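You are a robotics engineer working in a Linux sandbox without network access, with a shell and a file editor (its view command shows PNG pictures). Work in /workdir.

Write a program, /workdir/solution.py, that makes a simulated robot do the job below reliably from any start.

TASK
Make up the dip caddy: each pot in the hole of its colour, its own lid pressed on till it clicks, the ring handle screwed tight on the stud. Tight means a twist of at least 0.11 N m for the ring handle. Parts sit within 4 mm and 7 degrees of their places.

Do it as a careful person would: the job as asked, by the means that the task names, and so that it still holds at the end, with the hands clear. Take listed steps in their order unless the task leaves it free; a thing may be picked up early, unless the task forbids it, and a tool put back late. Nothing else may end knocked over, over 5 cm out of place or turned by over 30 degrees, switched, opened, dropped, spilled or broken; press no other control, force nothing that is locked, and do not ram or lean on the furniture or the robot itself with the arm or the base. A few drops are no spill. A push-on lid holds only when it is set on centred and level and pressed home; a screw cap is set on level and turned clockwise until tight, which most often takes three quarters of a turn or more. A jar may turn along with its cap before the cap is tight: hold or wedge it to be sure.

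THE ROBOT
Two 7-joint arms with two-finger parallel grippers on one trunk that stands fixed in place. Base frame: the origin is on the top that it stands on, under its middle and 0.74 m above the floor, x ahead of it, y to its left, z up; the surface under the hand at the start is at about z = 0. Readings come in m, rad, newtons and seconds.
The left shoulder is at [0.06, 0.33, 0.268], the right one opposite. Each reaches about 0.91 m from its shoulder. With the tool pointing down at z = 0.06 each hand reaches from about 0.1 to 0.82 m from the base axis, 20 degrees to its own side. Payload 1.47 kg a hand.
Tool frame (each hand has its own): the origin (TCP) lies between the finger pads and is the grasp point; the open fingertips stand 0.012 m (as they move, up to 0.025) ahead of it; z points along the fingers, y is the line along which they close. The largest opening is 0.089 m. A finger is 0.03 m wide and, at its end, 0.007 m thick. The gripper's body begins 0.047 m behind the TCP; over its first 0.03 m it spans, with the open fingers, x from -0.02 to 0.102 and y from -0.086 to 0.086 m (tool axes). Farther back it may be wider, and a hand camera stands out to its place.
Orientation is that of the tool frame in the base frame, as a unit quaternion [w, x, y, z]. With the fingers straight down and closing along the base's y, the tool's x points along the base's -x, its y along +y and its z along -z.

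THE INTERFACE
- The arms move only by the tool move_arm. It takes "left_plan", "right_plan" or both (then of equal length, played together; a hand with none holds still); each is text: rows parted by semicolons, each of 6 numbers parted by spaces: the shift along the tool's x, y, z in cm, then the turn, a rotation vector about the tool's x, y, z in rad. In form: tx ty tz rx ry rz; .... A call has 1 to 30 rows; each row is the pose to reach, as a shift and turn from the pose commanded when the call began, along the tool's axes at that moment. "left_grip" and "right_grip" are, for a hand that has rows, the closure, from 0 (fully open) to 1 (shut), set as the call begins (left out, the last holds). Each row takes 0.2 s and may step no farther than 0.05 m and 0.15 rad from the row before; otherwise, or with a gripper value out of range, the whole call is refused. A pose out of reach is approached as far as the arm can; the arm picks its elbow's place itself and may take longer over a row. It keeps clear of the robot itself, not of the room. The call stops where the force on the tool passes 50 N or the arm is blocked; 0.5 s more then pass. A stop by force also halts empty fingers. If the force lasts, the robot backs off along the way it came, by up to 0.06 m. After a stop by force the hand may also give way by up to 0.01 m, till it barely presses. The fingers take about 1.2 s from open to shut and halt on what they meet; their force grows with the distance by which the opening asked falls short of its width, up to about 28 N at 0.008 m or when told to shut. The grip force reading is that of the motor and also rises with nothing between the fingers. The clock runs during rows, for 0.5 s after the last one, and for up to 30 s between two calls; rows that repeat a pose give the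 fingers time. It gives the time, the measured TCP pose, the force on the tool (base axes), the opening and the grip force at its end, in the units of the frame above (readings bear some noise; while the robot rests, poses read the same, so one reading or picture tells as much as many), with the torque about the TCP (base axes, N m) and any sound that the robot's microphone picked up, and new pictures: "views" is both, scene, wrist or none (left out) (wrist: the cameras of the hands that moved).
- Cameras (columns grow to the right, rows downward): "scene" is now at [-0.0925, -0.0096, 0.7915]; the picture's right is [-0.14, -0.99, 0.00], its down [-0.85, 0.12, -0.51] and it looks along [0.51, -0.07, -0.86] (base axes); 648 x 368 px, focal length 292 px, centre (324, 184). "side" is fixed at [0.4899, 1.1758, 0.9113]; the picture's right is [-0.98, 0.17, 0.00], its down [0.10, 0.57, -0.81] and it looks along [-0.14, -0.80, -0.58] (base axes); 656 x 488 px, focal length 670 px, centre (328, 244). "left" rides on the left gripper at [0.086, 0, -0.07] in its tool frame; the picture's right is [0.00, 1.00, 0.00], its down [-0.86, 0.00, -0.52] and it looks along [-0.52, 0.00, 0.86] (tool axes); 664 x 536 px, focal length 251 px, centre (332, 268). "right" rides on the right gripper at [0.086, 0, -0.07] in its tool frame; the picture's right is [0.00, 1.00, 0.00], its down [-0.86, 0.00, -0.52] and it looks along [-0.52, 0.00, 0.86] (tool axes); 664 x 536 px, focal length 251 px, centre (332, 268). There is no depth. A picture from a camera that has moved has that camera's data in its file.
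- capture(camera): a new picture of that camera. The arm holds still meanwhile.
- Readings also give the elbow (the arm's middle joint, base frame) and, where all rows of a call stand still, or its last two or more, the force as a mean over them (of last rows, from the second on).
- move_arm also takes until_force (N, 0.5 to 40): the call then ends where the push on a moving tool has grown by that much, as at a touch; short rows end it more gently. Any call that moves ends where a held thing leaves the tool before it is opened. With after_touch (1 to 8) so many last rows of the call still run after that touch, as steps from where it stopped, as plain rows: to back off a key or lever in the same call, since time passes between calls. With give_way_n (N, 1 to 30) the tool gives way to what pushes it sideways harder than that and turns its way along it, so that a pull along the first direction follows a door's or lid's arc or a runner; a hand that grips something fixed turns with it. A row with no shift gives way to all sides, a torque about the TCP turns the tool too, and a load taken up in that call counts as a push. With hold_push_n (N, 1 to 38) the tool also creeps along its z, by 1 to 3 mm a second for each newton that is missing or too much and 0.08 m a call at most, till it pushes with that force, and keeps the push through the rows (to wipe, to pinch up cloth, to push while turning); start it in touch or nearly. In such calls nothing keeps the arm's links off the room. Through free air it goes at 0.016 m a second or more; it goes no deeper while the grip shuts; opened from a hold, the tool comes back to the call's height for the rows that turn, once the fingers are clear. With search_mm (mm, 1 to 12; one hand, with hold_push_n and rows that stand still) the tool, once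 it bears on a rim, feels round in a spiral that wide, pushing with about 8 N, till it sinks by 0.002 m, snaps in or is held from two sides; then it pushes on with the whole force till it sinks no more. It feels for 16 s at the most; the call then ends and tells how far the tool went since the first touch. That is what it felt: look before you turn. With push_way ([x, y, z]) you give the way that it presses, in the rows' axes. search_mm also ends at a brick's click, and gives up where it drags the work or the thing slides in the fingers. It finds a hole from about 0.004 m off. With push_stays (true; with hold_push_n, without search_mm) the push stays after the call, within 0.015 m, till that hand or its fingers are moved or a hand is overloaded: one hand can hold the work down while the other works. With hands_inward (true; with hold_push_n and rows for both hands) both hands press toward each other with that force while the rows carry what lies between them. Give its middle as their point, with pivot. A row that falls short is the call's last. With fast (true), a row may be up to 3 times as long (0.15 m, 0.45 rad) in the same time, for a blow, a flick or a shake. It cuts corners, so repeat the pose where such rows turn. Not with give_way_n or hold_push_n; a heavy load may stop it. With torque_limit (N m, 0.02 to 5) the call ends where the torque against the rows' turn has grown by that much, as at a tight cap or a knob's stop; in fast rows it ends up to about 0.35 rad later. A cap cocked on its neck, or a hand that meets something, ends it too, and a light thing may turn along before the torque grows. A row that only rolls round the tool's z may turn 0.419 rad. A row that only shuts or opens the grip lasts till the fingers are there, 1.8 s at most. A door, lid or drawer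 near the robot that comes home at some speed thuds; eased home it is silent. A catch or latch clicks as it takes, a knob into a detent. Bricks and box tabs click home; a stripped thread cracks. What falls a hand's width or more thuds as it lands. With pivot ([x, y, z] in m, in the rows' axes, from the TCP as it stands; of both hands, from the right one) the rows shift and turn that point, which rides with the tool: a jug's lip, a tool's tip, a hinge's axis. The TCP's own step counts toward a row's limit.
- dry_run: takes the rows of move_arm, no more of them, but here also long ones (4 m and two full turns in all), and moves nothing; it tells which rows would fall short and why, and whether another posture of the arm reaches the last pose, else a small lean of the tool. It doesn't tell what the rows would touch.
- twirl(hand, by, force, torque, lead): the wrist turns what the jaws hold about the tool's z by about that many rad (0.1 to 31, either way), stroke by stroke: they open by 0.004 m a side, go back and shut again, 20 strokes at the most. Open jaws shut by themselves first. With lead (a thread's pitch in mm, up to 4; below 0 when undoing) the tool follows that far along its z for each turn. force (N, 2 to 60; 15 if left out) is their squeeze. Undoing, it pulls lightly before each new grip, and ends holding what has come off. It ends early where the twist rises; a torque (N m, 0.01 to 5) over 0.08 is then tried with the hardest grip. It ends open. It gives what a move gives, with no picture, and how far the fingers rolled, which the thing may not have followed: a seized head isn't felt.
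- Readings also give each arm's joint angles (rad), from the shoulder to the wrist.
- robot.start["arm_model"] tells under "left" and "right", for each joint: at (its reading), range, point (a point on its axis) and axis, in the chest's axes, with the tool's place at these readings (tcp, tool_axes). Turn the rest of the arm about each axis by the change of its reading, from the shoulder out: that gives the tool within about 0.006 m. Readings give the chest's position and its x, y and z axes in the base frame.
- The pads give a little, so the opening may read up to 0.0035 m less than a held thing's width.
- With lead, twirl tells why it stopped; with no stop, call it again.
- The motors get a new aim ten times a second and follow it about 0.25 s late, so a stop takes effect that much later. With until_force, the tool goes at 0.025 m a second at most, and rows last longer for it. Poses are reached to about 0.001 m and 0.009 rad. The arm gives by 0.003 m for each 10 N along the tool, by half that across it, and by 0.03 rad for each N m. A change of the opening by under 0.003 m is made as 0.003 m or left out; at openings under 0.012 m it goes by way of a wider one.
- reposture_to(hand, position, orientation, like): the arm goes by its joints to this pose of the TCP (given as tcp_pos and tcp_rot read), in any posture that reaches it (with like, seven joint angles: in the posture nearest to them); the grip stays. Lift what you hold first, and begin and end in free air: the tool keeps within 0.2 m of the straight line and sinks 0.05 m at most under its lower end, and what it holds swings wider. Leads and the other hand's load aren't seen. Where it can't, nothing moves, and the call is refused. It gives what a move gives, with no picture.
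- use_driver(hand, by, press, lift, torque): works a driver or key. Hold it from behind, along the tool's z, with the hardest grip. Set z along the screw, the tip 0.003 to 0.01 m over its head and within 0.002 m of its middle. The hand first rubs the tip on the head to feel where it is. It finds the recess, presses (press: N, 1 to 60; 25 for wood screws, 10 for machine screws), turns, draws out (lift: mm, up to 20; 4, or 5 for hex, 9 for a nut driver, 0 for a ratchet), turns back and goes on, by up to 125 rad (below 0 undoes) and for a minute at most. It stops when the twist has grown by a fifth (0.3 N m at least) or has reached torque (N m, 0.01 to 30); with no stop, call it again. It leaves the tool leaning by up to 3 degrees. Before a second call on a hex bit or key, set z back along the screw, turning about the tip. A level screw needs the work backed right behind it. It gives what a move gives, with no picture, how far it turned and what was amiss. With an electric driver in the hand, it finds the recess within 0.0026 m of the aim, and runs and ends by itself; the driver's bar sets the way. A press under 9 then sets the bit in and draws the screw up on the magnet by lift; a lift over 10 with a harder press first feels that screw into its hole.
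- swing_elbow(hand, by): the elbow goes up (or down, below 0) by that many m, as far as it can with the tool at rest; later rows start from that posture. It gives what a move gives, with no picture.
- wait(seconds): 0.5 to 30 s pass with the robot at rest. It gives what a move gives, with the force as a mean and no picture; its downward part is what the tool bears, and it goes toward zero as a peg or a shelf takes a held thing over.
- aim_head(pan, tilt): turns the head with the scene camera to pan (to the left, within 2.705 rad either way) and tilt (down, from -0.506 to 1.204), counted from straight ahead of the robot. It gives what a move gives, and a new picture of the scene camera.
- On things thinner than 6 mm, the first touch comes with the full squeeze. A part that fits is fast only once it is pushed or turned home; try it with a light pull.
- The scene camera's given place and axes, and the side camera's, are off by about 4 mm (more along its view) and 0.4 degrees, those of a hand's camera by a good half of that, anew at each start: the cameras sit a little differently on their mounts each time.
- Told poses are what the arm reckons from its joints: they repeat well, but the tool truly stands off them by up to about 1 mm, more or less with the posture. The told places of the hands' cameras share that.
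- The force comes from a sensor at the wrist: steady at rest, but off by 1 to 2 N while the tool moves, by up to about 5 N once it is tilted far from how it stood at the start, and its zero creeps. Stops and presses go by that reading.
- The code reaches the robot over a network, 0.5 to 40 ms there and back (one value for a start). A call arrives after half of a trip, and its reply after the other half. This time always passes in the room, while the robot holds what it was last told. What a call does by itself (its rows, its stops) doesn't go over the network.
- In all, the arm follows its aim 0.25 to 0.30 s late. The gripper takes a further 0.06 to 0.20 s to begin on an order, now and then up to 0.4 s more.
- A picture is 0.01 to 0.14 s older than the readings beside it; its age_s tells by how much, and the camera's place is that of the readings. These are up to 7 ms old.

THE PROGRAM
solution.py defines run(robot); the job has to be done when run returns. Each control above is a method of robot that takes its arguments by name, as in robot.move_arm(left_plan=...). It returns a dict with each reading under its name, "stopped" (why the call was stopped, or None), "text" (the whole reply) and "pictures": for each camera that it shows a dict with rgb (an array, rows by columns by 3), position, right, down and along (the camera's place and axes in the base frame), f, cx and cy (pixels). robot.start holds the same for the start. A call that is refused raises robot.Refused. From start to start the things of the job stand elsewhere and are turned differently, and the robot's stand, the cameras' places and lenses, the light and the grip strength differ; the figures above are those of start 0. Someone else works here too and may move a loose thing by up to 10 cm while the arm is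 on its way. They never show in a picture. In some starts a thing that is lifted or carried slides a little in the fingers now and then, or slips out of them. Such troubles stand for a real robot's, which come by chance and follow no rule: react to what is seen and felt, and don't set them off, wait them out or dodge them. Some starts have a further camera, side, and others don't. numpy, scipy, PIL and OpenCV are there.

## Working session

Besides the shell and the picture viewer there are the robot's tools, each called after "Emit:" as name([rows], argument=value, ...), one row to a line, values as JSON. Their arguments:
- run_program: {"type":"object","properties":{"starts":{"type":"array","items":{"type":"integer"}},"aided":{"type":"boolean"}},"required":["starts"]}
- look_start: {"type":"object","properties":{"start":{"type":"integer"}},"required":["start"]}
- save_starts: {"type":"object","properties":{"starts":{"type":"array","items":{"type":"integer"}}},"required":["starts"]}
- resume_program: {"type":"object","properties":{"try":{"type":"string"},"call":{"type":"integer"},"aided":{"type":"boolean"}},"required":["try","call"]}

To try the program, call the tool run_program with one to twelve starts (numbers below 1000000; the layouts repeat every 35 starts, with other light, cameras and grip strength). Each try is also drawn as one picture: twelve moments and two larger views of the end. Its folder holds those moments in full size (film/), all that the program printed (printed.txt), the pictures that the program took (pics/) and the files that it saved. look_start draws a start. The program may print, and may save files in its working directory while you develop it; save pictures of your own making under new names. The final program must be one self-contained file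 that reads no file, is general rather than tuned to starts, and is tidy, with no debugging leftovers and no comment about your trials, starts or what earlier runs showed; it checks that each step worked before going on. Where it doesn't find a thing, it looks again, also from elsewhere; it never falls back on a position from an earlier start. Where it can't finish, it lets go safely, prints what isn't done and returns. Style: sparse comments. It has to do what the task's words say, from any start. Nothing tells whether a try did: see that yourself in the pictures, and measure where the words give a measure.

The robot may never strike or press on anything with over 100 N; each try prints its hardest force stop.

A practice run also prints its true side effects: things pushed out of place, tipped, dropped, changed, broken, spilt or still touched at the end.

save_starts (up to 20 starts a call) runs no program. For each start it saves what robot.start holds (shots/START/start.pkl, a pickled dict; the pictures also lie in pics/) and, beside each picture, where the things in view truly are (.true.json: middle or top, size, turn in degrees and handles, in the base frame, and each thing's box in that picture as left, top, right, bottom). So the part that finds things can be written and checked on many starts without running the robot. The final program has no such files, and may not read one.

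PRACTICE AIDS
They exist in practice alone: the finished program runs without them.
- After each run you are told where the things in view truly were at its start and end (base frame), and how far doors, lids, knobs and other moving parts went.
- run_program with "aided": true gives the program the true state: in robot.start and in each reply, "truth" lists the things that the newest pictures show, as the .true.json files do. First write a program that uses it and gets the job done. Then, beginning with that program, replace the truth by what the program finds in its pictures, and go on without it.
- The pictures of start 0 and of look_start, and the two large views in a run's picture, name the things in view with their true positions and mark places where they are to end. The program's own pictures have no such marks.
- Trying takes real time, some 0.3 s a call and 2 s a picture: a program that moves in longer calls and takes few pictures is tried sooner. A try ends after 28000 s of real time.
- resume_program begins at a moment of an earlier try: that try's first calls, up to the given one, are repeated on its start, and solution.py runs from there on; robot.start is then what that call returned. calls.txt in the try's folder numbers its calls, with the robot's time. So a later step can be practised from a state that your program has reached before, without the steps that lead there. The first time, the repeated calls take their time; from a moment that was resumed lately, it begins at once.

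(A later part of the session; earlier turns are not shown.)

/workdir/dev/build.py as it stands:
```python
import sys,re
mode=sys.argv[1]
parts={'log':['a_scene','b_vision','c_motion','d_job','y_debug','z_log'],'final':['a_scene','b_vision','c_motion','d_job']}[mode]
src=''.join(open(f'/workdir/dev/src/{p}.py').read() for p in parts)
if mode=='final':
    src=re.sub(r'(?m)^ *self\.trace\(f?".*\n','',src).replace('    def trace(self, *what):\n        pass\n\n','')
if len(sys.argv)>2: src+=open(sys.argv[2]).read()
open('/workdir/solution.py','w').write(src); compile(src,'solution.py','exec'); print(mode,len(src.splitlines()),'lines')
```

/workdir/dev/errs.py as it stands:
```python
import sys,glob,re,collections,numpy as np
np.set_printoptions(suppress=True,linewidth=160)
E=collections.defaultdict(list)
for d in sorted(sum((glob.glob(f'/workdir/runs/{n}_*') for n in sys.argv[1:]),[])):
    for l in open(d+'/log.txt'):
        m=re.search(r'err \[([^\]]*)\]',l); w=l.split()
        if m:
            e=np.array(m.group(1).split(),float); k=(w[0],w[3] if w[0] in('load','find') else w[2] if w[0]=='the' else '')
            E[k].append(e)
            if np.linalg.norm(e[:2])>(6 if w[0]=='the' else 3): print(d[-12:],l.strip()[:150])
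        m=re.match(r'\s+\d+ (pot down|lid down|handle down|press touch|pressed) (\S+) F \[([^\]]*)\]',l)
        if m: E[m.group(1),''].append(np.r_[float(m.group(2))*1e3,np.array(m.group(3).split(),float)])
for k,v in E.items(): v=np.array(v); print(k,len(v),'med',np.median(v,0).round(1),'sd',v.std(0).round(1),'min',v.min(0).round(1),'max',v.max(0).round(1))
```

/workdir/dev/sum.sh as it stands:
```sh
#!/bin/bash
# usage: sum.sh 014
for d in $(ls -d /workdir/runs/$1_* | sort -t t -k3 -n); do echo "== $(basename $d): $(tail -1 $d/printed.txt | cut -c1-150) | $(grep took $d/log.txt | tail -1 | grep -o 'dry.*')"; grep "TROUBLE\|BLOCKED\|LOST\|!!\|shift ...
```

Emit:
run_program(starts=[105,106,107,108,109,110,111,112,113,114,115,116], aided=true)

```text
start 105: the program ran to its end; ended at 609 s after 418 calls; force stops 0; side effects: none; picture: runs/028_start105/film.png
truly, at the start (base frame, m): black dip caddy middle [0.29, -0.05, 0.019], turned -90.0 degrees; garlic dip pot middle [0.493, 0.364, 0.02], turned -133.0 degrees; hot dip pot middle [0.246, 0.131, 0.02], turned -5.0 degrees; herb dip pot middle [0.416, 0.229, 0.02], turned 37.0 degrees; almond dip pot middle [0.419, 0.155, 0.02], turned -90.0 degrees; gravy dip pot middle [0.322, 0.138, 0.02], turned -97.0 degrees; mustard dip pot middle [0.436, -0.002, 0.02], turned -149.0 degrees; white dip lid middle [0.417, -0.314, 0.005], turned 17.0 degrees; red dip lid middle [0.564, -0.33, 0.005], turned 120.0 degrees; green dip lid middle [0.241, -0.273, 0.005], turned 9.0 degrees; orange dip lid middle [0.21, -0.441, 0.005], turned 49.0 degrees; brown dip lid middle [0.452, -0.45, 0.005], turned 14.0 degrees; yellow dip lid middle [0.434, -0.137, 0.005], turned -4.0 degrees; ring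 handle middle [0.323, -0.28, 0.01], turned 3.0 degrees; leaflet middle [0.591, -0.021, 0.133], turned -93.0 degrees
truly, at the end (base frame, m): black dip caddy middle [0.29, -0.05, 0.019], turned -90.0 degrees; hot dip pot middle [0.335, -0.05, 0.026], turned -4.0 degrees; herb dip pot middle [0.335, -0.131, 0.026], turned 17.0 degrees; almond dip pot middle [0.247, 0.029, 0.026], turned -110.0 degrees; gravy dip pot middle [0.246, -0.051, 0.026], turned -116.0 degrees; mustard dip pot middle [0.247, -0.13, 0.026], turned -169.0 degrees; white dip lid middle [0.335, 0.029, 0.044], turned 77.0 degrees; red dip lid middle [0.335, -0.05, 0.044], turned 160.0 degrees; green dip lid middle [0.335, -0.131, 0.044], turned 28.0 degrees; orange dip lid middle [0.247, 0.029, 0.044], turned 149.0 degrees; brown dip lid middle [0.246, -0.051, 0.044], turned 74.0 degrees; yellow dip lid middle [0.247, -0.13, 0.044], turned -104.0 degrees; ring handle middle [0.29, -0.05, 0.088], turned -90.0 degrees
The caddy is made up.

start 106: the program ran to its end; ended at 671 s after 423 calls; force stops 0; side effects: none; picture: runs/028_start106/film.png
truly, at the start (base frame, m): black dip caddy middle [0.351, -0.124, 0.019], turned 93.0 degrees; garlic dip pot middle [0.296, 0.17, 0.02], turned 9.0 degrees; hot dip pot middle [0.319, 0.08, 0.02], turned -108.0 degrees; herb dip pot middle [0.454, 0.282, 0.02], turned 64.0 degrees; almond dip pot middle [0.174, 0.281, 0.02], turned -70.0 degrees; gravy dip pot middle [0.176, 0.156, 0.02], turned -133.0 degrees; mustard dip pot middle [0.398, 0.191, 0.02], turned -125.0 degrees; white dip lid middle [0.409, -0.401, 0.005], turned 126.0 degrees; red dip lid middle [0.202, -0.328, 0.005], turned -58.0 degrees;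 green dip lid middle [0.141, 0.031, 0.005], turned 147.0 degrees; orange dip lid middle [0.465, -0.559, 0.005], turned 179.0 degrees; brown dip lid middle [0.152, -0.142, 0.005], turned -44.0 degrees; yellow dip lid middle [0.611, -0.311, 0.005], turned -31.0 degrees; ring handle middle [0.322, -0.501, 0.01], turned 177.0 degrees; leaflet middle [0.58, -0.002, 0.133], turned -95.0 degrees
truly, at the end (base frame, m): black dip caddy middle [0.351, -0.124, 0.019], turned 93.0 degrees; garlic dip pot middle [0.313, -0.207, 0.026], turned -31.0 degrees; hot dip pot middle [0.306, -0.128, 0.026], turned -108.0 degrees; herb dip pot middle [0.303, -0.048, 0.026], turned 5.0 degrees; almond dip pot middle [0.401, -0.201, 0.026], turned -61.0 degrees; gravy dip pot middle [0.394, -0.12, 0.026], turned -173.0 degrees; mustard dip pot middle [0.389, -0.042, 0.026], turned -164.0 degrees; white dip lid middle [0.313, -0.207, 0.044], turned 144.0 degrees; red dip lid middle [0.306, -0.128, 0.044], turned 6.0 degrees; green dip lid middle [0.303, -0.048, 0.044], turned 146.0 degrees; orange dip lid middle [0.401, -0.201, 0.044], turned -120.0 degrees; brown dip lid middle [0.394, -0.12, 0.044], turned -64.0 degrees; yellow dip lid middle [0.389, -0.042, 0.044], turned 78.0 degrees; ring handle middle [0.351, -0.124, 0.088], turned -86.0 degrees
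The caddy is made up.

start 107: the program ran to its end; ended at 662 s after 428 calls; force stops 0; side effects: none; picture: runs/028_start107/film.png
truly, at the start (base frame, m): black dip caddy middle [0.305, -0.252, 0.019], turned -92.0 degrees; garlic dip pot middle [0.384, 0.001, 0.02], turned -104.0 degrees; hot dip pot middle [0.14, -0.135, 0.02], turned -43.0 degrees; herb dip pot middle [0.265, 0.169, 0.02], turned -75.0 degrees; almond dip pot middle [0.263, -0.023, 0.02], turned 139.0 degrees; gravy dip pot middle [0.41, 0.123, 0.02], turned 86.0 degrees; mustard dip pot middle [0.121, -0.038, 0.02], turned 92.0 degrees; white dip lid middle [0.453, -0.459, 0.005], turned -158.0 degrees; red dip lid middle [0.132, -0.23, 0.005], turned 57.0 degrees; green dip lid middle [0.304, -0.662, 0.005], turned -152.0 degrees; orange dip lid middle [0.482, -0.629, 0.005], turned -49.0 degrees; brown dip lid middle [0.388, -0.558, 0.005], turned -165.0 degrees; yellow dip lid middle [0.313, -0.467, 0.005], turned -58.0 degrees; ring handle middle [0.111, -0.521, 0.01], turned -99.0 degrees; leaflet middle [0.554, -0.189, 0.133], turned -93.0 degrees
truly, at the end (base frame, m): black dip caddy middle [0.305, -0.252, 0.019], turned -92.0 degrees; garlic dip pot middle [0.353, -0.174, 0.026], turned -125.0 degrees; hot dip pot middle [0.349, -0.253, 0.026], turned -82.0 degrees; almond dip pot middle [0.265, -0.17, 0.026], turned 118.0 degrees; gravy dip pot middle [0.26, -0.25, 0.026], turned 46.0 degrees; mustard dip pot middle [0.258, -0.329, 0.026], turned 91.0 degrees; white dip lid middle [0.353, -0.174, 0.044], turned -39.0 degrees; red dip lid middle [0.349, -0.253, 0.044], turned 17.0 degrees; green dip lid middle [0.346, -0.332, 0.044],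 turned -96.0 degrees; orange dip lid middle [0.265, -0.17, 0.044], turned 10.0 degrees; brown dip lid middle [0.26, -0.25, 0.044], turned -106.0 degrees; yellow dip lid middle [0.258, -0.329, 0.044], turned -38.0 degrees; ring handle middle [0.305, -0.252, 0.088], turned -93.0 degrees
The caddy is made up.

start 108: the program ran to its end; ended at 665 s after 452 calls; force stops 0; side effects: none; picture: runs/028_start108/film.png
truly, at the start (base frame, m): black dip caddy middle [0.207, -0.091, 0.019], turned 96.0 degrees; garlic dip pot middle [0.138, 0.183, 0.02], turned -63.0 degrees; hot dip pot middle [0.314, 0.097, 0.02], turned 158.0 degrees; herb dip pot middle [0.452, 0.155, 0.02], turned -120.0 degrees; almond dip pot middle [0.231, 0.101, 0.02], turned -89.0 degrees; gravy dip pot middle [0.021, -0.091, 0.02], turned -164.0 degrees; mustard dip pot middle [0.315, 0.245, 0.02], turned 36.0 degrees; white dip lid middle [0.022, -0.198, 0.005], turned -70.0 degrees; red dip lid middle [0.483, -0.462, 0.005], turned -100.0 degrees; green dip lid middle [0.188, -0.345, 0.005], turned -99.0 degrees; orange dip lid middle [0.028, -0.489, 0.005], turned -80.0 degrees; brown dip lid middle [-0.074, -0.287, 0.005], turned -104.0 degrees; yellow dip lid middle [0.203, -0.538, 0.005], turned 54.0 degrees; ring handle middle [0.269, -0.442, 0.01], turned -96.0 degrees; leaflet middle [0.474, -0.178, 0.133], turned -85.0 degrees
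truly, at the end (base frame, m): black dip caddy middle [0.207, -0.091, 0.019], turned 96.0 degrees; garlic dip pot middle [0.171, -0.174, 0.026], turned -3.0 degrees; hot dip pot middle [0.163, -0.096, 0.026], turned 138.0 degrees; herb dip pot middle [0.156, -0.016, 0.026], turned 180.0 degrees; almond dip pot middle [0.258, -0.167, 0.026], turned -109.0 degrees; gravy dip pot middle [0.253, -0.087, 0.026], turned -124.0 degrees; mustard dip pot middle [0.244, -0.009, 0.026], turned -4.0 degrees; white dip lid middle [0.171, -0.174, 0.044], turned -50.0 degrees; red dip lid middle [0.163, -0.096, 0.044], turned 0.0 degrees; green dip lid middle [0.156, -0.016, 0.044], turned -39.0 degrees; orange dip lid middle [0.258, -0.167, 0.044], turned 60.0 degrees; brown dip lid middle [0.253, -0.087, 0.044], turned 75.0 degrees; yellow dip lid middle [0.244, -0.009, 0.044], turned 174.0 degrees; ring handle middle [0.207, -0.091, 0.088], turned -85.0 degrees
The caddy is made up.

start 109: the program ran to its end; ended at 701 s after 457 calls; force stops 0; side effects: none; picture: runs/028_start109/film.png
truly, at the start (base frame, m): black dip caddy middle [0.28, -0.051, 0.019], turned -176.0 degrees; garlic dip pot middle [0.283, 0.199, 0.02], turned -161.0 degrees; hot dip pot middle [0.401, 0.206, 0.02], turned 146.0 degrees; herb dip pot middle [0.413, 0.286, 0.02], turned -163.0 degrees; almond dip pot middle [0.312, 0.3, 0.02], turned -45.0 degrees; gravy dip pot middle [0.034, 0.191, 0.02], turned -17.0 degrees; mustard dip pot middle [0.496, 0.253, 0.02], turned 40.0 degrees; white dip lid middle [0.563, -0.307, 0.005], turned -173.0 degrees; red dip lid middle [0.432, -0.509, 0.005], turned -46.0 degrees; green dip lid middle [0.182, -0.229, 0.005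], turned 56.0 degrees; orange dip lid middle [0.268, -0.438, 0.005], turned 36.0 degrees; brown dip lid middle [0.267, -0.245, 0.005], turned -4.0 degrees; yellow dip lid middle [0.033, -0.219, 0.005], turned 24.0 degrees; ring handle middle [0.348, -0.352, 0.01], turned 92.0 degrees; leaflet middle [0.597, -0.03, 0.133], turned -93.0 degrees
truly, at the end (base frame, m): black dip caddy middle [0.28, -0.05, 0.019], turned -176.0 degrees; garlic dip pot middle [0.363, -0.09, 0.026], turned 179.0 degrees; hot dip pot middle [0.284, -0.095, 0.026], turned 106.0 degrees; herb dip pot middle [0.203, -0.1, 0.026], turned 135.0 degrees; almond dip pot middle [0.356, -0.001, 0.026], turned -132.0 degrees; gravy dip pot middle [0.276, -0.006, 0.026], turned 13.0 degrees; mustard dip pot middle [0.197, -0.011, 0.026], turned -20.0 degrees; white dip lid middle [0.363, -0.09, 0.044], turned -73.0 degrees; red dip lid middle [0.284, -0.095, 0.044], turned 20.0 degrees; green dip lid middle [0.203, -0.1, 0.044], turned 56.0 degrees; orange dip lid middle [0.356, -0.001, 0.044], turned 116.0 degrees; brown dip lid middle [0.276, -0.006, 0.044], turned 34.0 degrees; yellow dip lid middle [0.197, -0.011, 0.044], turned -36.0 degrees; ring handle middle [0.28, -0.05, 0.088], turned -176.0 degrees
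The caddy is made up.

start 110: the program ran to its end; ended at 949 s after 618 calls; force stops 0; side effects: none; picture: runs/028_start110/film.png
truly, at the start (base frame, m): black dip caddy middle [0.236, 0.059, 0.019], turned -178.0 degrees; garlic dip pot middle [0.137, 0.219, 0.02], turned 42.0 degrees; hot dip pot middle [0.268, 0.229, 0.02], turned 66.0 degrees; herb dip pot middle [0.392, 0.381, 0.02], turned 52.0 degrees; almond dip pot middle [0.543, 0.296, 0.02], turned 146.0 degrees; gravy dip pot middle [0.408, 0.274, 0.02], turned -120.0 degrees; mustard dip pot middle [0.37, 0.198, 0.02], turned -95.0 degrees; white dip lid middle [0.416, -0.101, 0.005], turned 176.0 degrees; red dip lid middle [0.299, -0.232, 0.005], turned -117.0 degrees; green dip lid middle [0.221, -0.124, 0.005], turned 6.0 degrees; orange dip lid middle [0.556, -0.357, 0.005], turned -140.0 degrees; brown dip lid middle [0.325, -0.125, 0.005], turned -27.0 degrees; yellow dip lid middle [0.188, -0.271, 0.005], turned 152.0 degrees; ring handle middle [0.448, -0.268, 0.01], turned -128.0 degrees; leaflet middle [0.569, 0.004, 0.133], turned -90.0 degrees
truly, at the end (base frame, m): black dip caddy middle [0.235, 0.06, 0.019], turned -178.0 degrees; herb dip pot middle [0.157, 0.015, 0.026], turned -31.0 degrees; mustard dip pot middle [0.154, 0.099, 0.026], turned -115.0 degrees; white dip lid middle [0.318, 0.017, 0.044], turned 156.0 degrees; red dip lid middle [0.238, 0.014, 0.044], turned -77.0 degrees; green dip lid middle [0.157, 0.015, 0.044], turned 6.0 degrees; orange dip lid middle [0.315, 0.106, 0.044], turned -80.0 degrees; brown dip lid middle [0.234, 0.103, 0.044], turned -32.0 degrees; yellow dip lid middle [0.154, 0.099, 0.044], turned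 172.0 degrees; ring handle middle [0.235, 0.06, 0.088], turned 2.0 degrees
The caddy is made up.

start 111: the program ran to its end; ended at 710 s after 459 calls; force stops 0; side effects: none; picture: runs/028_start111/film.png
truly, at the start (base frame, m): black dip caddy middle [0.246, -0.151, 0.019], turned 179.0 degrees; garlic dip pot middle [0.544, 0.081, 0.02], turned 101.0 degrees; hot dip pot middle [0.214, -0.007, 0.02], turned 98.0 degrees; herb dip pot middle [0.231, 0.099, 0.02], turned -105.0 degrees; almond dip pot middle [0.101, 0.032, 0.02], turned 145.0 degrees; gravy dip pot middle [0.383, 0.064, 0.02], turned 10.0 degrees; mustard dip pot middle [0.461, 0.206, 0.02], turned -155.0 degrees; white dip lid middle [0.344, -0.321, 0.005], turned 139.0 degrees; red dip lid middle [0.329, -0.422, 0.005], turned 31.0 degrees; green dip lid middle [0.227, -0.322, 0.005], turned 14.0 degrees; orange dip lid middle [0.495, -0.517, 0.005], turned -47.0 degrees; brown dip lid middle [0.133, -0.436, 0.005], turned -34.0 degrees; yellow dip lid middle [0.335, -0.549, 0.005], turned 64.0 degrees; ring handle middle [0.461, -0.657, 0.01], turned 41.0 degrees; leaflet middle [0.603, -0.211, 0.133], turned -90.0 degrees
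truly, at the end (base frame, m): black dip caddy middle [0.189, -0.147, 0.019], turned -176.0 degrees; garlic dip pot middle [0.272, -0.187, 0.026], turned 61.0 degrees; hot dip pot middle [0.193, -0.193, 0.026], turned 78.0 degrees; herb dip pot middle [0.113, -0.196, 0.026], turned -105.0 degrees; almond dip pot middle [0.267, -0.1, 0.026], turned 85.0 degrees; gravy dip pot middle [0.186, -0.104, 0.026], turned -30.0 degrees; mustard dip pot middle [0.107, -0.11, 0.026], turned 145.0 degrees; white dip lid middle [0.272, -0.187, 0.044], turned 179.0 degrees; red dip lid middle [0.193, -0.193, 0.044], turned 91.0 degrees; green dip lid middle [0.113, -0.196, 0.044], turned 74.0 degrees; orange dip lid middle [0.267, -0.1, 0.044], turned 33.0 degrees; brown dip lid middle [0.186, -0.104, 0.044], turned 85.0 degrees; yellow dip lid middle [0.107, -0.11, 0.044], turned 164.0 degrees; ring handle middle [0.189, -0.147, 0.088], turned 4.0 degrees
The caddy is made up.

start 112: the program ran to its end; ended at 665 s after 427 calls; force stops 0; side effects: none; picture: runs/028_start112/film.png
truly, at the start (base frame, m): black dip caddy middle [0.177, 0.009, 0.019], turned -98.0 degrees; garlic dip pot middle [0.431, 0.39, 0.02], turned -179.0 degrees; hot dip pot middle [0.094, 0.214, 0.02], turned 91.0 degrees; herb dip pot middle [0.191, 0.387, 0.02], turned 14.0 degrees; almond dip pot middle [0.295, 0.334, 0.02], turned -10.0 degrees; gravy dip pot middle [0.344, 0.109, 0.02], turned 10.0 degrees; mustard dip pot middle [0.423, 0.252, 0.02], turned -45.0 degrees; white dip lid middle [0.353, -0.178, 0.005], turned 108.0 degrees; red dip lid middle [0.327, -0.47, 0.005], turned 54.0 degrees; green dip lid middle [0.037, -0.204, 0.005], turned -32.0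 degrees; orange dip lid middle [0.179, -0.249, 0.005], turned 15.0 degrees; brown dip lid middle [0.396, -0.022, 0.005], turned 162.0 degrees; yellow dip lid middle [0.401, -0.258, 0.005], turned 94.0 degrees; ring handle middle [0.6, -0.238, 0.01], turned 63.0 degrees; leaflet middle [0.591, 0.054, 0.133], turned -87.0 degrees
truly, at the end (base frame, m): black dip caddy middle [0.177, 0.009, 0.019], turned -98.0 degrees; garlic dip pot middle [0.233, 0.082, 0.026], turned 122.0 degrees; hot dip pot middle [0.222, 0.001, 0.026], turned 115.0 degrees; herb dip pot middle [0.209, -0.076, 0.026], turned -86.0 degrees; almond dip pot middle [0.145, 0.093, 0.026], turned -90.0 degrees; gravy dip pot middle [0.133, 0.016, 0.026], turned -7.0 degrees; mustard dip pot middle [0.122, -0.065, 0.026], turned -85.0 degrees; white dip lid middle [0.233, 0.082, 0.044], turned 108.0 degrees; red dip lid middle [0.222, 0.001, 0.044], turned 114.0 degrees; green dip lid middle [0.209, -0.076, 0.044], turned -72.0 degrees; orange dip lid middle [0.145, 0.093, 0.044], turned 35.0 degrees; brown dip lid middle [0.133, 0.016, 0.044], turned 162.0 degrees; yellow dip lid middle [0.122, -0.065, 0.044], turned 174.0 degrees; ring handle middle [0.177, 0.009, 0.088], turned -98.0 degrees
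The caddy is made up.

start 113: the program ran to its end; ended at 680 s after 449 calls; force stops 0; side effects: none; picture: runs/028_start113/film.png
truly, at the start (base frame, m): black dip caddy middle [0.29, 0.15, 0.019], turned -90.0 degrees; garlic dip pot middle [0.266, 0.478, 0.02], turned 9.0 degrees; hot dip pot middle [0.066, 0.137, 0.02], turned -61.0 degrees; herb dip pot middle [0.399, 0.427, 0.02], turned -87.0 degrees; almond dip pot middle [0.287, 0.387, 0.02], turned -36.0 degrees; gravy dip pot middle [0.433, 0.242, 0.02], turned 149.0 degrees; mustard dip pot middle [0.502, 0.465, 0.02], turned -69.0 degrees; white dip lid middle [0.103, -0.032, 0.005], turned -130.0 degrees; red dip lid middle [0.197, -0.183, 0.005], turned 11.0 degrees; green dip lid middle [0.301, -0.053, 0.005], turned -117.0 degrees; orange dip lid middle [0.401, -0.093, 0.005], turned -91.0 degrees; brown dip lid middle [0.407, -0.288, 0.005], turned 118.0 degrees; yellow dip lid middle [0.451, -0.187, 0.005], turned 130.0 degrees; ring handle middle [0.435, 0.023, 0.01], turned 151.0 degrees; leaflet middle [0.593, 0.189, 0.133], turned -92.0 degrees
truly, at the end (base frame, m): black dip caddy middle [0.29, 0.15, 0.019], turned -90.0 degrees; garlic dip pot middle [0.335, 0.23, 0.026], turned -51.0 degrees; hot dip pot middle [0.335, 0.149, 0.026], turned -21.0 degrees; herb dip pot middle [0.334, 0.07, 0.026], turned -147.0 degrees; almond dip pot middle [0.247, 0.228, 0.026], turned -77.0 degrees; gravy dip pot middle [0.245, 0.15, 0.026], turned 148.0 degrees; mustard dip pot middle [0.245, 0.069, 0.026], turned -129.0 degrees; white dip lid middle [0.335, 0.23, 0.044], turned -130.0 degrees; red dip lid middle [0.335, 0.149, 0.044], turned 51.0 degrees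; green dip lid middle [0.334, 0.07, 0.044], turned -96.0 degrees; orange dip lid middle [0.247, 0.228, 0.044], turned -71.0 degrees; brown dip lid middle [0.245, 0.15, 0.044], turned 158.0 degrees; yellow dip lid middle [0.245, 0.069, 0.044], turned 170.0 degrees; ring handle middle [0.29, 0.15, 0.088], turned -90.0 degrees
The caddy is made up.

start 114: the program ran to its end; ended at 146 s after 135 calls; force stops 0; side effects: none; picture: runs/028_start114/film.png
truly, at the start (base frame, m): black dip caddy middle [0.334, -0.137, 0.019], turned -107.0 degrees; garlic dip pot middle [0.302, 0.179, 0.02], turned -69.0 degrees; hot dip pot middle [0.226, 0.072, 0.02], turned 26.0 degrees; herb dip pot middle [0.38, 0.066, 0.02], turned -12.0 degrees; almond dip pot middle [0.119, 0.048, 0.02], turned 9.0 degrees; gravy dip pot middle [0.146, -0.126, 0.02], turned -148.0 degrees; mustard dip pot middle [0.493, 0.191, 0.02], turned -179.0 degrees; white dip lid middle [0.502, -0.403, 0.005], turned -100.0 degrees; red dip lid middle [0.392, -0.352, 0.005], turned -21.0 degrees; green dip lid middle [0.258, -0.54, 0.005], turned 167.0 degrees; orange dip lid middle [0.381, -0.545, 0.005], turned -133.0 degrees; brown dip lid middle [0.112, -0.232, 0.005], turned -15.0 degrees; yellow dip lid middle [0.145, -0.557, 0.005], turned 88.0 degrees; ring handle middle [0.129, -0.461, 0.01], turned -83.0 degrees; leaflet middle [0.586, -0.14, 0.133], turned -88.0 degrees
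truly, at the end (base frame, m): black dip caddy middle [0.334, -0.137, 0.019], turned -107.0 degrees; garlic dip pot middle [0.302, 0.179, 0.02], turned -69.0 degrees; hot dip pot middle [0.226, 0.072, 0.02], turned 26.0 degrees; herb dip pot middle [0.38, 0.066, 0.02], turned -12.0 degrees; almond dip pot middle [0.119, 0.048, 0.02], turned 9.0 degrees; gravy dip pot middle [0.146, -0.126, 0.02], turned -148.0 degrees; mustard dip pot middle [0.493, 0.191, 0.02], turned -179.0 degrees; white dip lid middle [0.502, -0.403, 0.005], turned -100.0 degrees; red dip lid middle [0.392, -0.352, 0.005], turned -21.0 degrees; green dip lid middle [0.258, -0.54, 0.005], turned 167.0 degrees; orange dip lid middle [0.381, -0.545, 0.005], turned -133.0 degrees; brown dip lid middle [0.112, -0.232, 0.005], turned -15.0 degrees; yellow dip lid middle [0.145, -0.557, 0.005], turned 88.0 degrees; ring handle middle [0.129, -0.461, 0.01], turned -83.0 degrees
Not done: the white pot, the red pot, the green pot, the orange pot, the brown pot, the yellow pot, the white lid, the red lid, the green lid, the orange lid, the brown lid, the yellow lid, the ring handle

start 115: the program ran to its end; ended at 670 s after 433 calls; force stops 0; side effects: none; picture: runs/028_start115/film.png
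truly, at the start (base frame, m): black dip caddy middle [0.261, -0.01, 0.019], turned -91.0 degrees; garlic dip pot middle [0.311, 0.191, 0.02], turned 164.0 degrees; hot dip pot middle [0.415, 0.027, 0.02], turned 26.0 degrees; herb dip pot middle [0.204, 0.313, 0.02], turned 167.0 degrees; almond dip pot middle [0.552, 0.252, 0.02], turned 27.0 degrees; gravy dip pot middle [0.395, 0.171, 0.02], turned 30.0 degrees; mustard dip pot middle [0.314, 0.384, 0.02], turned -43.0 degrees; white dip lid middle [0.521, -0.329, 0.005], turned 15.0 degrees; red dip lid middle [0.315, -0.463, 0.005], turned 94.0 degrees; green dip lid middle [0.071, -0.186, 0.005], turned 81.0 degrees; orange dip lid middle [0.425, -0.31, 0.005], turned -88.0 degrees; brown dip lid middle [0.189, -0.195, 0.005], turned -90.0 degrees; yellow dip lid middle [0.403, -0.134, 0.005], turned 0.0 degrees; ring handle middle [0.27, -0.306, 0.01], turned 75.0 degrees; leaflet middle [0.58, -0.028, 0.133], turned -89.0 degrees
truly, at the end (base frame, m): black dip caddy middle [0.261, -0.009, 0.019], turned -91.0 degrees; garlic dip pot middle [0.306, 0.068, 0.026], turned 143.0 degrees; hot dip pot middle [0.306, -0.01, 0.026], turned 26.0 degrees; herb dip pot middle [0.303, -0.091, 0.026], turned 108.0 degrees; almond dip pot middle [0.22, 0.07, 0.026], turned -93.0 degrees; gravy dip pot middle [0.216, -0.011, 0.026], turned 9.0 degrees; mustard dip pot middle [0.215, -0.09, 0.026], turned -123.0 degrees; white dip lid middle [0.306, 0.068, 0.044], turned 75.0 degrees; red dip lid middle [0.306, -0.01, 0.044], turned 174.0 degrees; green dip lid middle [0.303, -0.091, 0.044], turned 41.0 degrees; orange dip lid middle [0.22, 0.07, 0.044], turned -29.0 degrees; brown dip lid middle [0.216, -0.011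, 0.044], turned -90.0 degrees; yellow dip lid middle [0.215, -0.09, 0.044], turned -20.0 degrees; ring handle middle [0.261, -0.009, 0.088], turned 88.0 degrees
The caddy is made up.

start 116: the program ran to its end; ended at 690 s after 451 calls; force stops 0; side effects: none; picture: runs/028_start116/film.png
truly, at the start (base frame, m): black dip caddy middle [0.29, -0.05, 0.019], turned -90.0 degrees; garlic dip pot middle [0.226, 0.131, 0.02], turned 177.0 degrees; hot dip pot middle [0.108, 0.183, 0.02], turned 23.0 degrees; herb dip pot middle [0.234, 0.25, 0.02], turned -82.0 degrees; almond dip pot middle [0.357, 0.148, 0.02], turned 9.0 degrees; gravy dip pot middle [0.2, 0.339, 0.02], turned -75.0 degrees; mustard dip pot middle [0.439, -0.102, 0.02], turned -146.0 degrees; white dip lid middle [0.324, -0.269, 0.005], turned 89.0 degrees; red dip lid middle [0.489, -0.394, 0.005], turned -71.0 degrees; green dip lid middle [0.125, 0.085, 0.005], turned -179.0 degrees; orange dip lid middle [0.191, -0.395, 0.005], turned -151.0 degrees; brown dip lid middle [0.445, -0.285, 0.005], turned 8.0 degrees; yellow dip lid middle [0.128, -0.191, 0.005], turned 169.0 degrees; ring handle middle [0.372, -0.498, 0.01], turned -87.0 degrees; leaflet middle [0.599, -0.066, 0.133], turned -91.0 degrees
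truly, at the end (base frame, m): black dip caddy middle [0.29, -0.05, 0.019], turned -90.0 degrees; garlic dip pot middle [0.334, 0.029, 0.026], turned 177.0 degrees; hot dip pot middle [0.335, -0.05, 0.026], turned 71.0 degrees; herb dip pot middle [0.333, -0.129, 0.026], turned -126.0 degrees; almond dip pot middle [0.247, 0.03, 0.026], turned -12.0 degrees; gravy dip pot middle [0.244, -0.048, 0.026], turned -142.0 degrees; mustard dip pot middle [0.245, -0.131, 0.026], turned -67.0 degrees; white dip lid middle [0.334, 0.029, 0.044], turned 130.0 degrees; red dip lid middle [0.335, -0.05, 0.044], turned -12.0 degrees; green dip lid middle [0.333, -0.129, 0.044], turned 138.0 degrees; orange dip lid middle [0.247, 0.03, 0.044], turned -72.0 degrees; brown dip lid middle [0.244, -0.048, 0.044], turned 61.0 degrees; yellow dip lid middle [0.245, -0.131, 0.044], turned 149.0 degrees; ring handle middle [0.29, -0.05, 0.088], turned -91.0 degrees
The caddy is made up.
```

```bash
cd /workdir; dev/sum.sh 028 170 12; python3 dev/errs.py 028 | cut -c1-150
```

```text
== 028_start105: The caddy is made up. | dry 90 real 543
== 028_start106: The caddy is made up. | dry 87 real 612
   BLOCKED 201 the right hand did not get there: it fell short goal r 0.62 b 80 z 0.11 tw -95 p -12
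== 028_start107: The caddy is made up. | dry 81 real 607
TROUBLE 337 s: the fingers did not shut on the green lid
TROUBLE 340 s: the green lid is not where it was
== 028_start108: The caddy is made up. | dry 100 real 657
TROUBLE 149 s: the green pot is not where it was
TROUBLE 151 s: the green pot is not where it was
TROUBLE 488 s: the ring handle is not where it was
== 028_start109: The caddy is made up. | dry 84 real 655
   !! 184.9 move_arm None stopped in row 8 (left hand): the held thing left the tool; the commanded pose is now the measured one
   LOST the orange pot [0.375 0.112 0.102] 0.0443
TROUBLE 185 s: the orange pot slipped out of the fingers
TROUBLE 367 s: the fingers did not shut on the red lid
TROUBLE 371 s: the red lid is not where it was
== 028_start110: The caddy is made up. | dry 134 real 947
TROUBLE 138 s: the white pot does not sit in its hole
TROUBLE 203 s: the white pot is not below the hand
TROUBLE 251 s: the white pot is not below the hand
TROUBLE 299 s: the white pot is not below the hand
TROUBLE 354 s: the white pot is not below the hand
TROUBLE 403 s: the white pot is not where it was
== 028_start111: The caddy is made up. | dry 90 real 605
TROUBLE 77 s: the left camera's views of the caddy do not agree
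TROUBLE 550 s: the ring handle is not where it was
== 028_start112: The caddy is made up. | dry 74 real 615
TROUBLE 208 s: the fingers did not shut on the brown pot
TROUBLE 211 s: the brown pot is not where it was
== 028_start113: The caddy is made up. | dry 83 real 630
TROUBLE 499 s: the ring handle is not where it was
== 028_start114: Not done: the white pot, the red pot, the green pot, the orange pot, the brown pot, the yellow pot, the white lid, the red lid, the green lid, the ora | 
TROUBLE 35 s: aim_head was refused: no such method
TROUBLE 74 s: aim_head was refused: no such method
TROUBLE 111 s: aim_head was refused: no such method
TROUBLE 146 s: aim_head was refused: no such method
== 028_start115: The caddy is made up. | dry 85 real 618
TROUBLE 258 s: the fingers did not get round the white lid
TROUBLE 263 s: the white lid is not where it was
== 028_start116: The caddy is made up. | dry 78 real 638
TROUBLE 153 s: the red pot does not go into its place
TROUBLE 182 s: the red pot is not where it was
TROUBLE 284 s: the fingers did not get round the yellow pot
TROUBLE 288 s: the yellow pot is not where it was
028_start106 load the red pot moved [-3.6 -0.1  2.9] err [-3.2  1.6 -3.1] tilt 0
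028_start106 load the orange pot moved [-5.7  0.7  5.2] err [-6.7  3.6 -2.8] tilt 0
028_start106 load the ring handle moved [-0.2  0.3  2. ] err [-4.2  0.7 -2.4] tilt 1
028_start108 find the green pot True [ 0.4563  0.2035 -0.    ] moved [ 3.5 49.7  0. ] err [ 0.3 -6.5 -0. ] tilt 0
028_start109 load the ring handle moved [-0.3 -0.5  1.3] err [-3.5  0.4 -2.3] tilt 0
028_start110 load the white pot moved [-4.8  0.1  5. ] err [-4.3  5.5 -3.2] tilt 0
028_start110 the white pot [0.3254 0.0419 0.006 ] err [ 6.4 23.9 -8. ] tilt 44
028_start110 the white pot [0.3212 0.0299 0.006 ] err [ 2.2 11.9 -8. ] tilt 44
028_start110 the white pot [0.3216 0.0349 0.006 ] err [ 2.6 16.9 -8. ] tilt 44
028_start110 the white pot [0.3256 0.0406 0.006 ] err [ 6.6 22.6 -8. ] tilt 44
028_start110 the white pot [0.3212 0.0297 0.006 ] err [ 2.2 11.7 -8. ] tilt 44
028_start110 find the white pot True [0.3139 0.0198 0.006 ] moved [-7.3 -9.9  0. ] err [-5.1  1.8 -8. ] tilt 44
028_start110 find the white pot True [0.3124 0.0237 0.006 ] moved [-1.5  3.8 -0. ] err [-6.6  5.7 -8. ] tilt 44
028_start110 load the white pot moved [0. 0. 0.] err [ 1.2  3.8 -4.6] tilt 26
028_start110 load the ring handle moved [0.2 0.  1.1] err [-2.1 -3.1 -1.3] tilt 1
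028_start111 load the ring handle moved [-2.4  0.1  5.2] err [ 1.9 -7.3 -2.3] tilt 0
028_start112 load the red pot moved [-4.4  0.8  4.4] err [-2.7  5.4 -1.9] tilt 0
028_start112 load the ring handle moved [-1.2  0.4  3.4] err [-4.8 -4.  -2.5] tilt 1
028_start115 load the ring handle moved [0.3 0.  1.1] err [-2.8  2.5 -1.2] tilt 1
028_start116 load the red pot moved [ 5.4  0.  -7.8] err [ 5.3 -4.3  6.2] tilt 0
028_start116 load the red pot moved [-0.  0.  0.] err [ 9.4 -6.   2.4] tilt 15
028_start116 load the brown pot moved [-1.9  0.2  3.1] err [-1.9  2.5 -2.1] tilt 0
('the', 'pot') 107 med [0.2 0.  0. ] sd [1.1 3.9 1.7] min [-1.2 -2.9 -8. ] max [ 6.6 23.9 -0. ]
('the', 'lid') 108 med [ 0.2 -0.5  0. ] sd [1.1 0.9 0. ] min [-1.8 -3.9  0. ] max [3.1 2.2 0. ]
('the', 'handle') 18 med [ 0.4 -0.6  0. ] sd [1.5 0.8 0. ] min [-1.9 -2.2  0. ] max [3.3 0.9 0. ]
('find', 'pot') 144 med [0.3 0.  0. ] sd [0.9 1.  0.9] min [-6.6 -6.5 -8. ] max [1.4 5.7 0. ]
('load', 'pot') 70 med [ 0.1  0.1 -0.4] sd [1.8 1.6 1.3] min [-6.7 -6.  -4.6] max [9.4 5.5 6.2]
('caddy', '') 278 med [ 0.1 -0.1] sd [0.4 0.5] min [-1.7 -1.1] max [1.4 1. ]
('pot down', '') 83 med [-0.3  0.   0.2  0.1] sd [7.6 0.2 0.4 0.5] min [-5.  -0.6 -1.  -1.3] max [25.   0.5  0.7  1. ]
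('find', 'lid') 138 med [ 0.1 -0.1  0. ] sd [0.5 0.5 0. ] min [-0.9 -1.8 -0. ] max [ 1.4  1.2 -0. ]
('load', 'lid') 66 med [ 0.3 -0.1  0.3] sd [0.6 0.4 0.5] min [-1.1 -1.4 -1. ] max [2.  0.7 1.3]
('lid down', '') 66 med [-0.1 -0.   0.   0.7] sd [0.4 0.4 0.4 0.3] min [-1.  -1.  -0.7 -0.3] max [0.7 0.7 1.1 1.4]
('press touch', '') 66 med [ 0.  -0.1  0.   0.8] sd [0.2 0.4 0.4 0.3] min [-0.5 -0.8 -0.7  0.1] max [0.6 0.7 1.1 1.7]
('pressed', '') 66 med [-2.  -2.6 -2.8 19. ] sd [0.3 1.3 2.7 3.6] min [-2.4 -6.3 -5.9 11.6] max [-0.9 -0.1  6.7 30.2]
('find', 'handle') 29 med [ 0.2 -0.1  0. ] sd [1.  0.7 0. ] min [-1.9 -1.8 -0. ] max [ 1.9  1.2 -0. ]
('load', 'handle') 37 med [ 0.   0.3 -0.5] sd [1.5 1.7 0.8] min [-4.8 -7.3 -2.5] max [1.9 2.5 0.3]
('handle down', '') 14 med [-0.2  0.2  0.   0.1] sd [4.9 0.8 0.9 1.3] min [-0.6 -0.5 -2.1 -3.1] max [13.2  2.7  2.3  0.7]
```

```bash
cd /workdir && ls && ls dev dev/src && wc -l dev/src/*.py
```

```text
dev
pics
runs
shots
solution.py
start0
dev:
base0.py
build.py
cam.py
data.py
errs.py
geo.py
h0.npy
lay.py
layouts.png
ld.py
m.jpg
m2.jpg
mont.py
mounts.pkl
replay.py
scenes0.jpg
scenes1.jpg
scenes2.jpg
sheet.py
src
src_bak1
src_bak2
sum.sh
vis.py

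dev/src:
a_scene.py
b_vision.py
c_motion.py
d_job.py
x_truth.py
y_debug.py
z_log.py
  194 dev/src/a_scene.py
  549 dev/src/b_vision.py
  339 dev/src/c_motion.py
  511 dev/src/d_job.py
   60 dev/src/x_truth.py
   51 dev/src/y_debug.py
   88 dev/src/z_log.py
 1792 total
```

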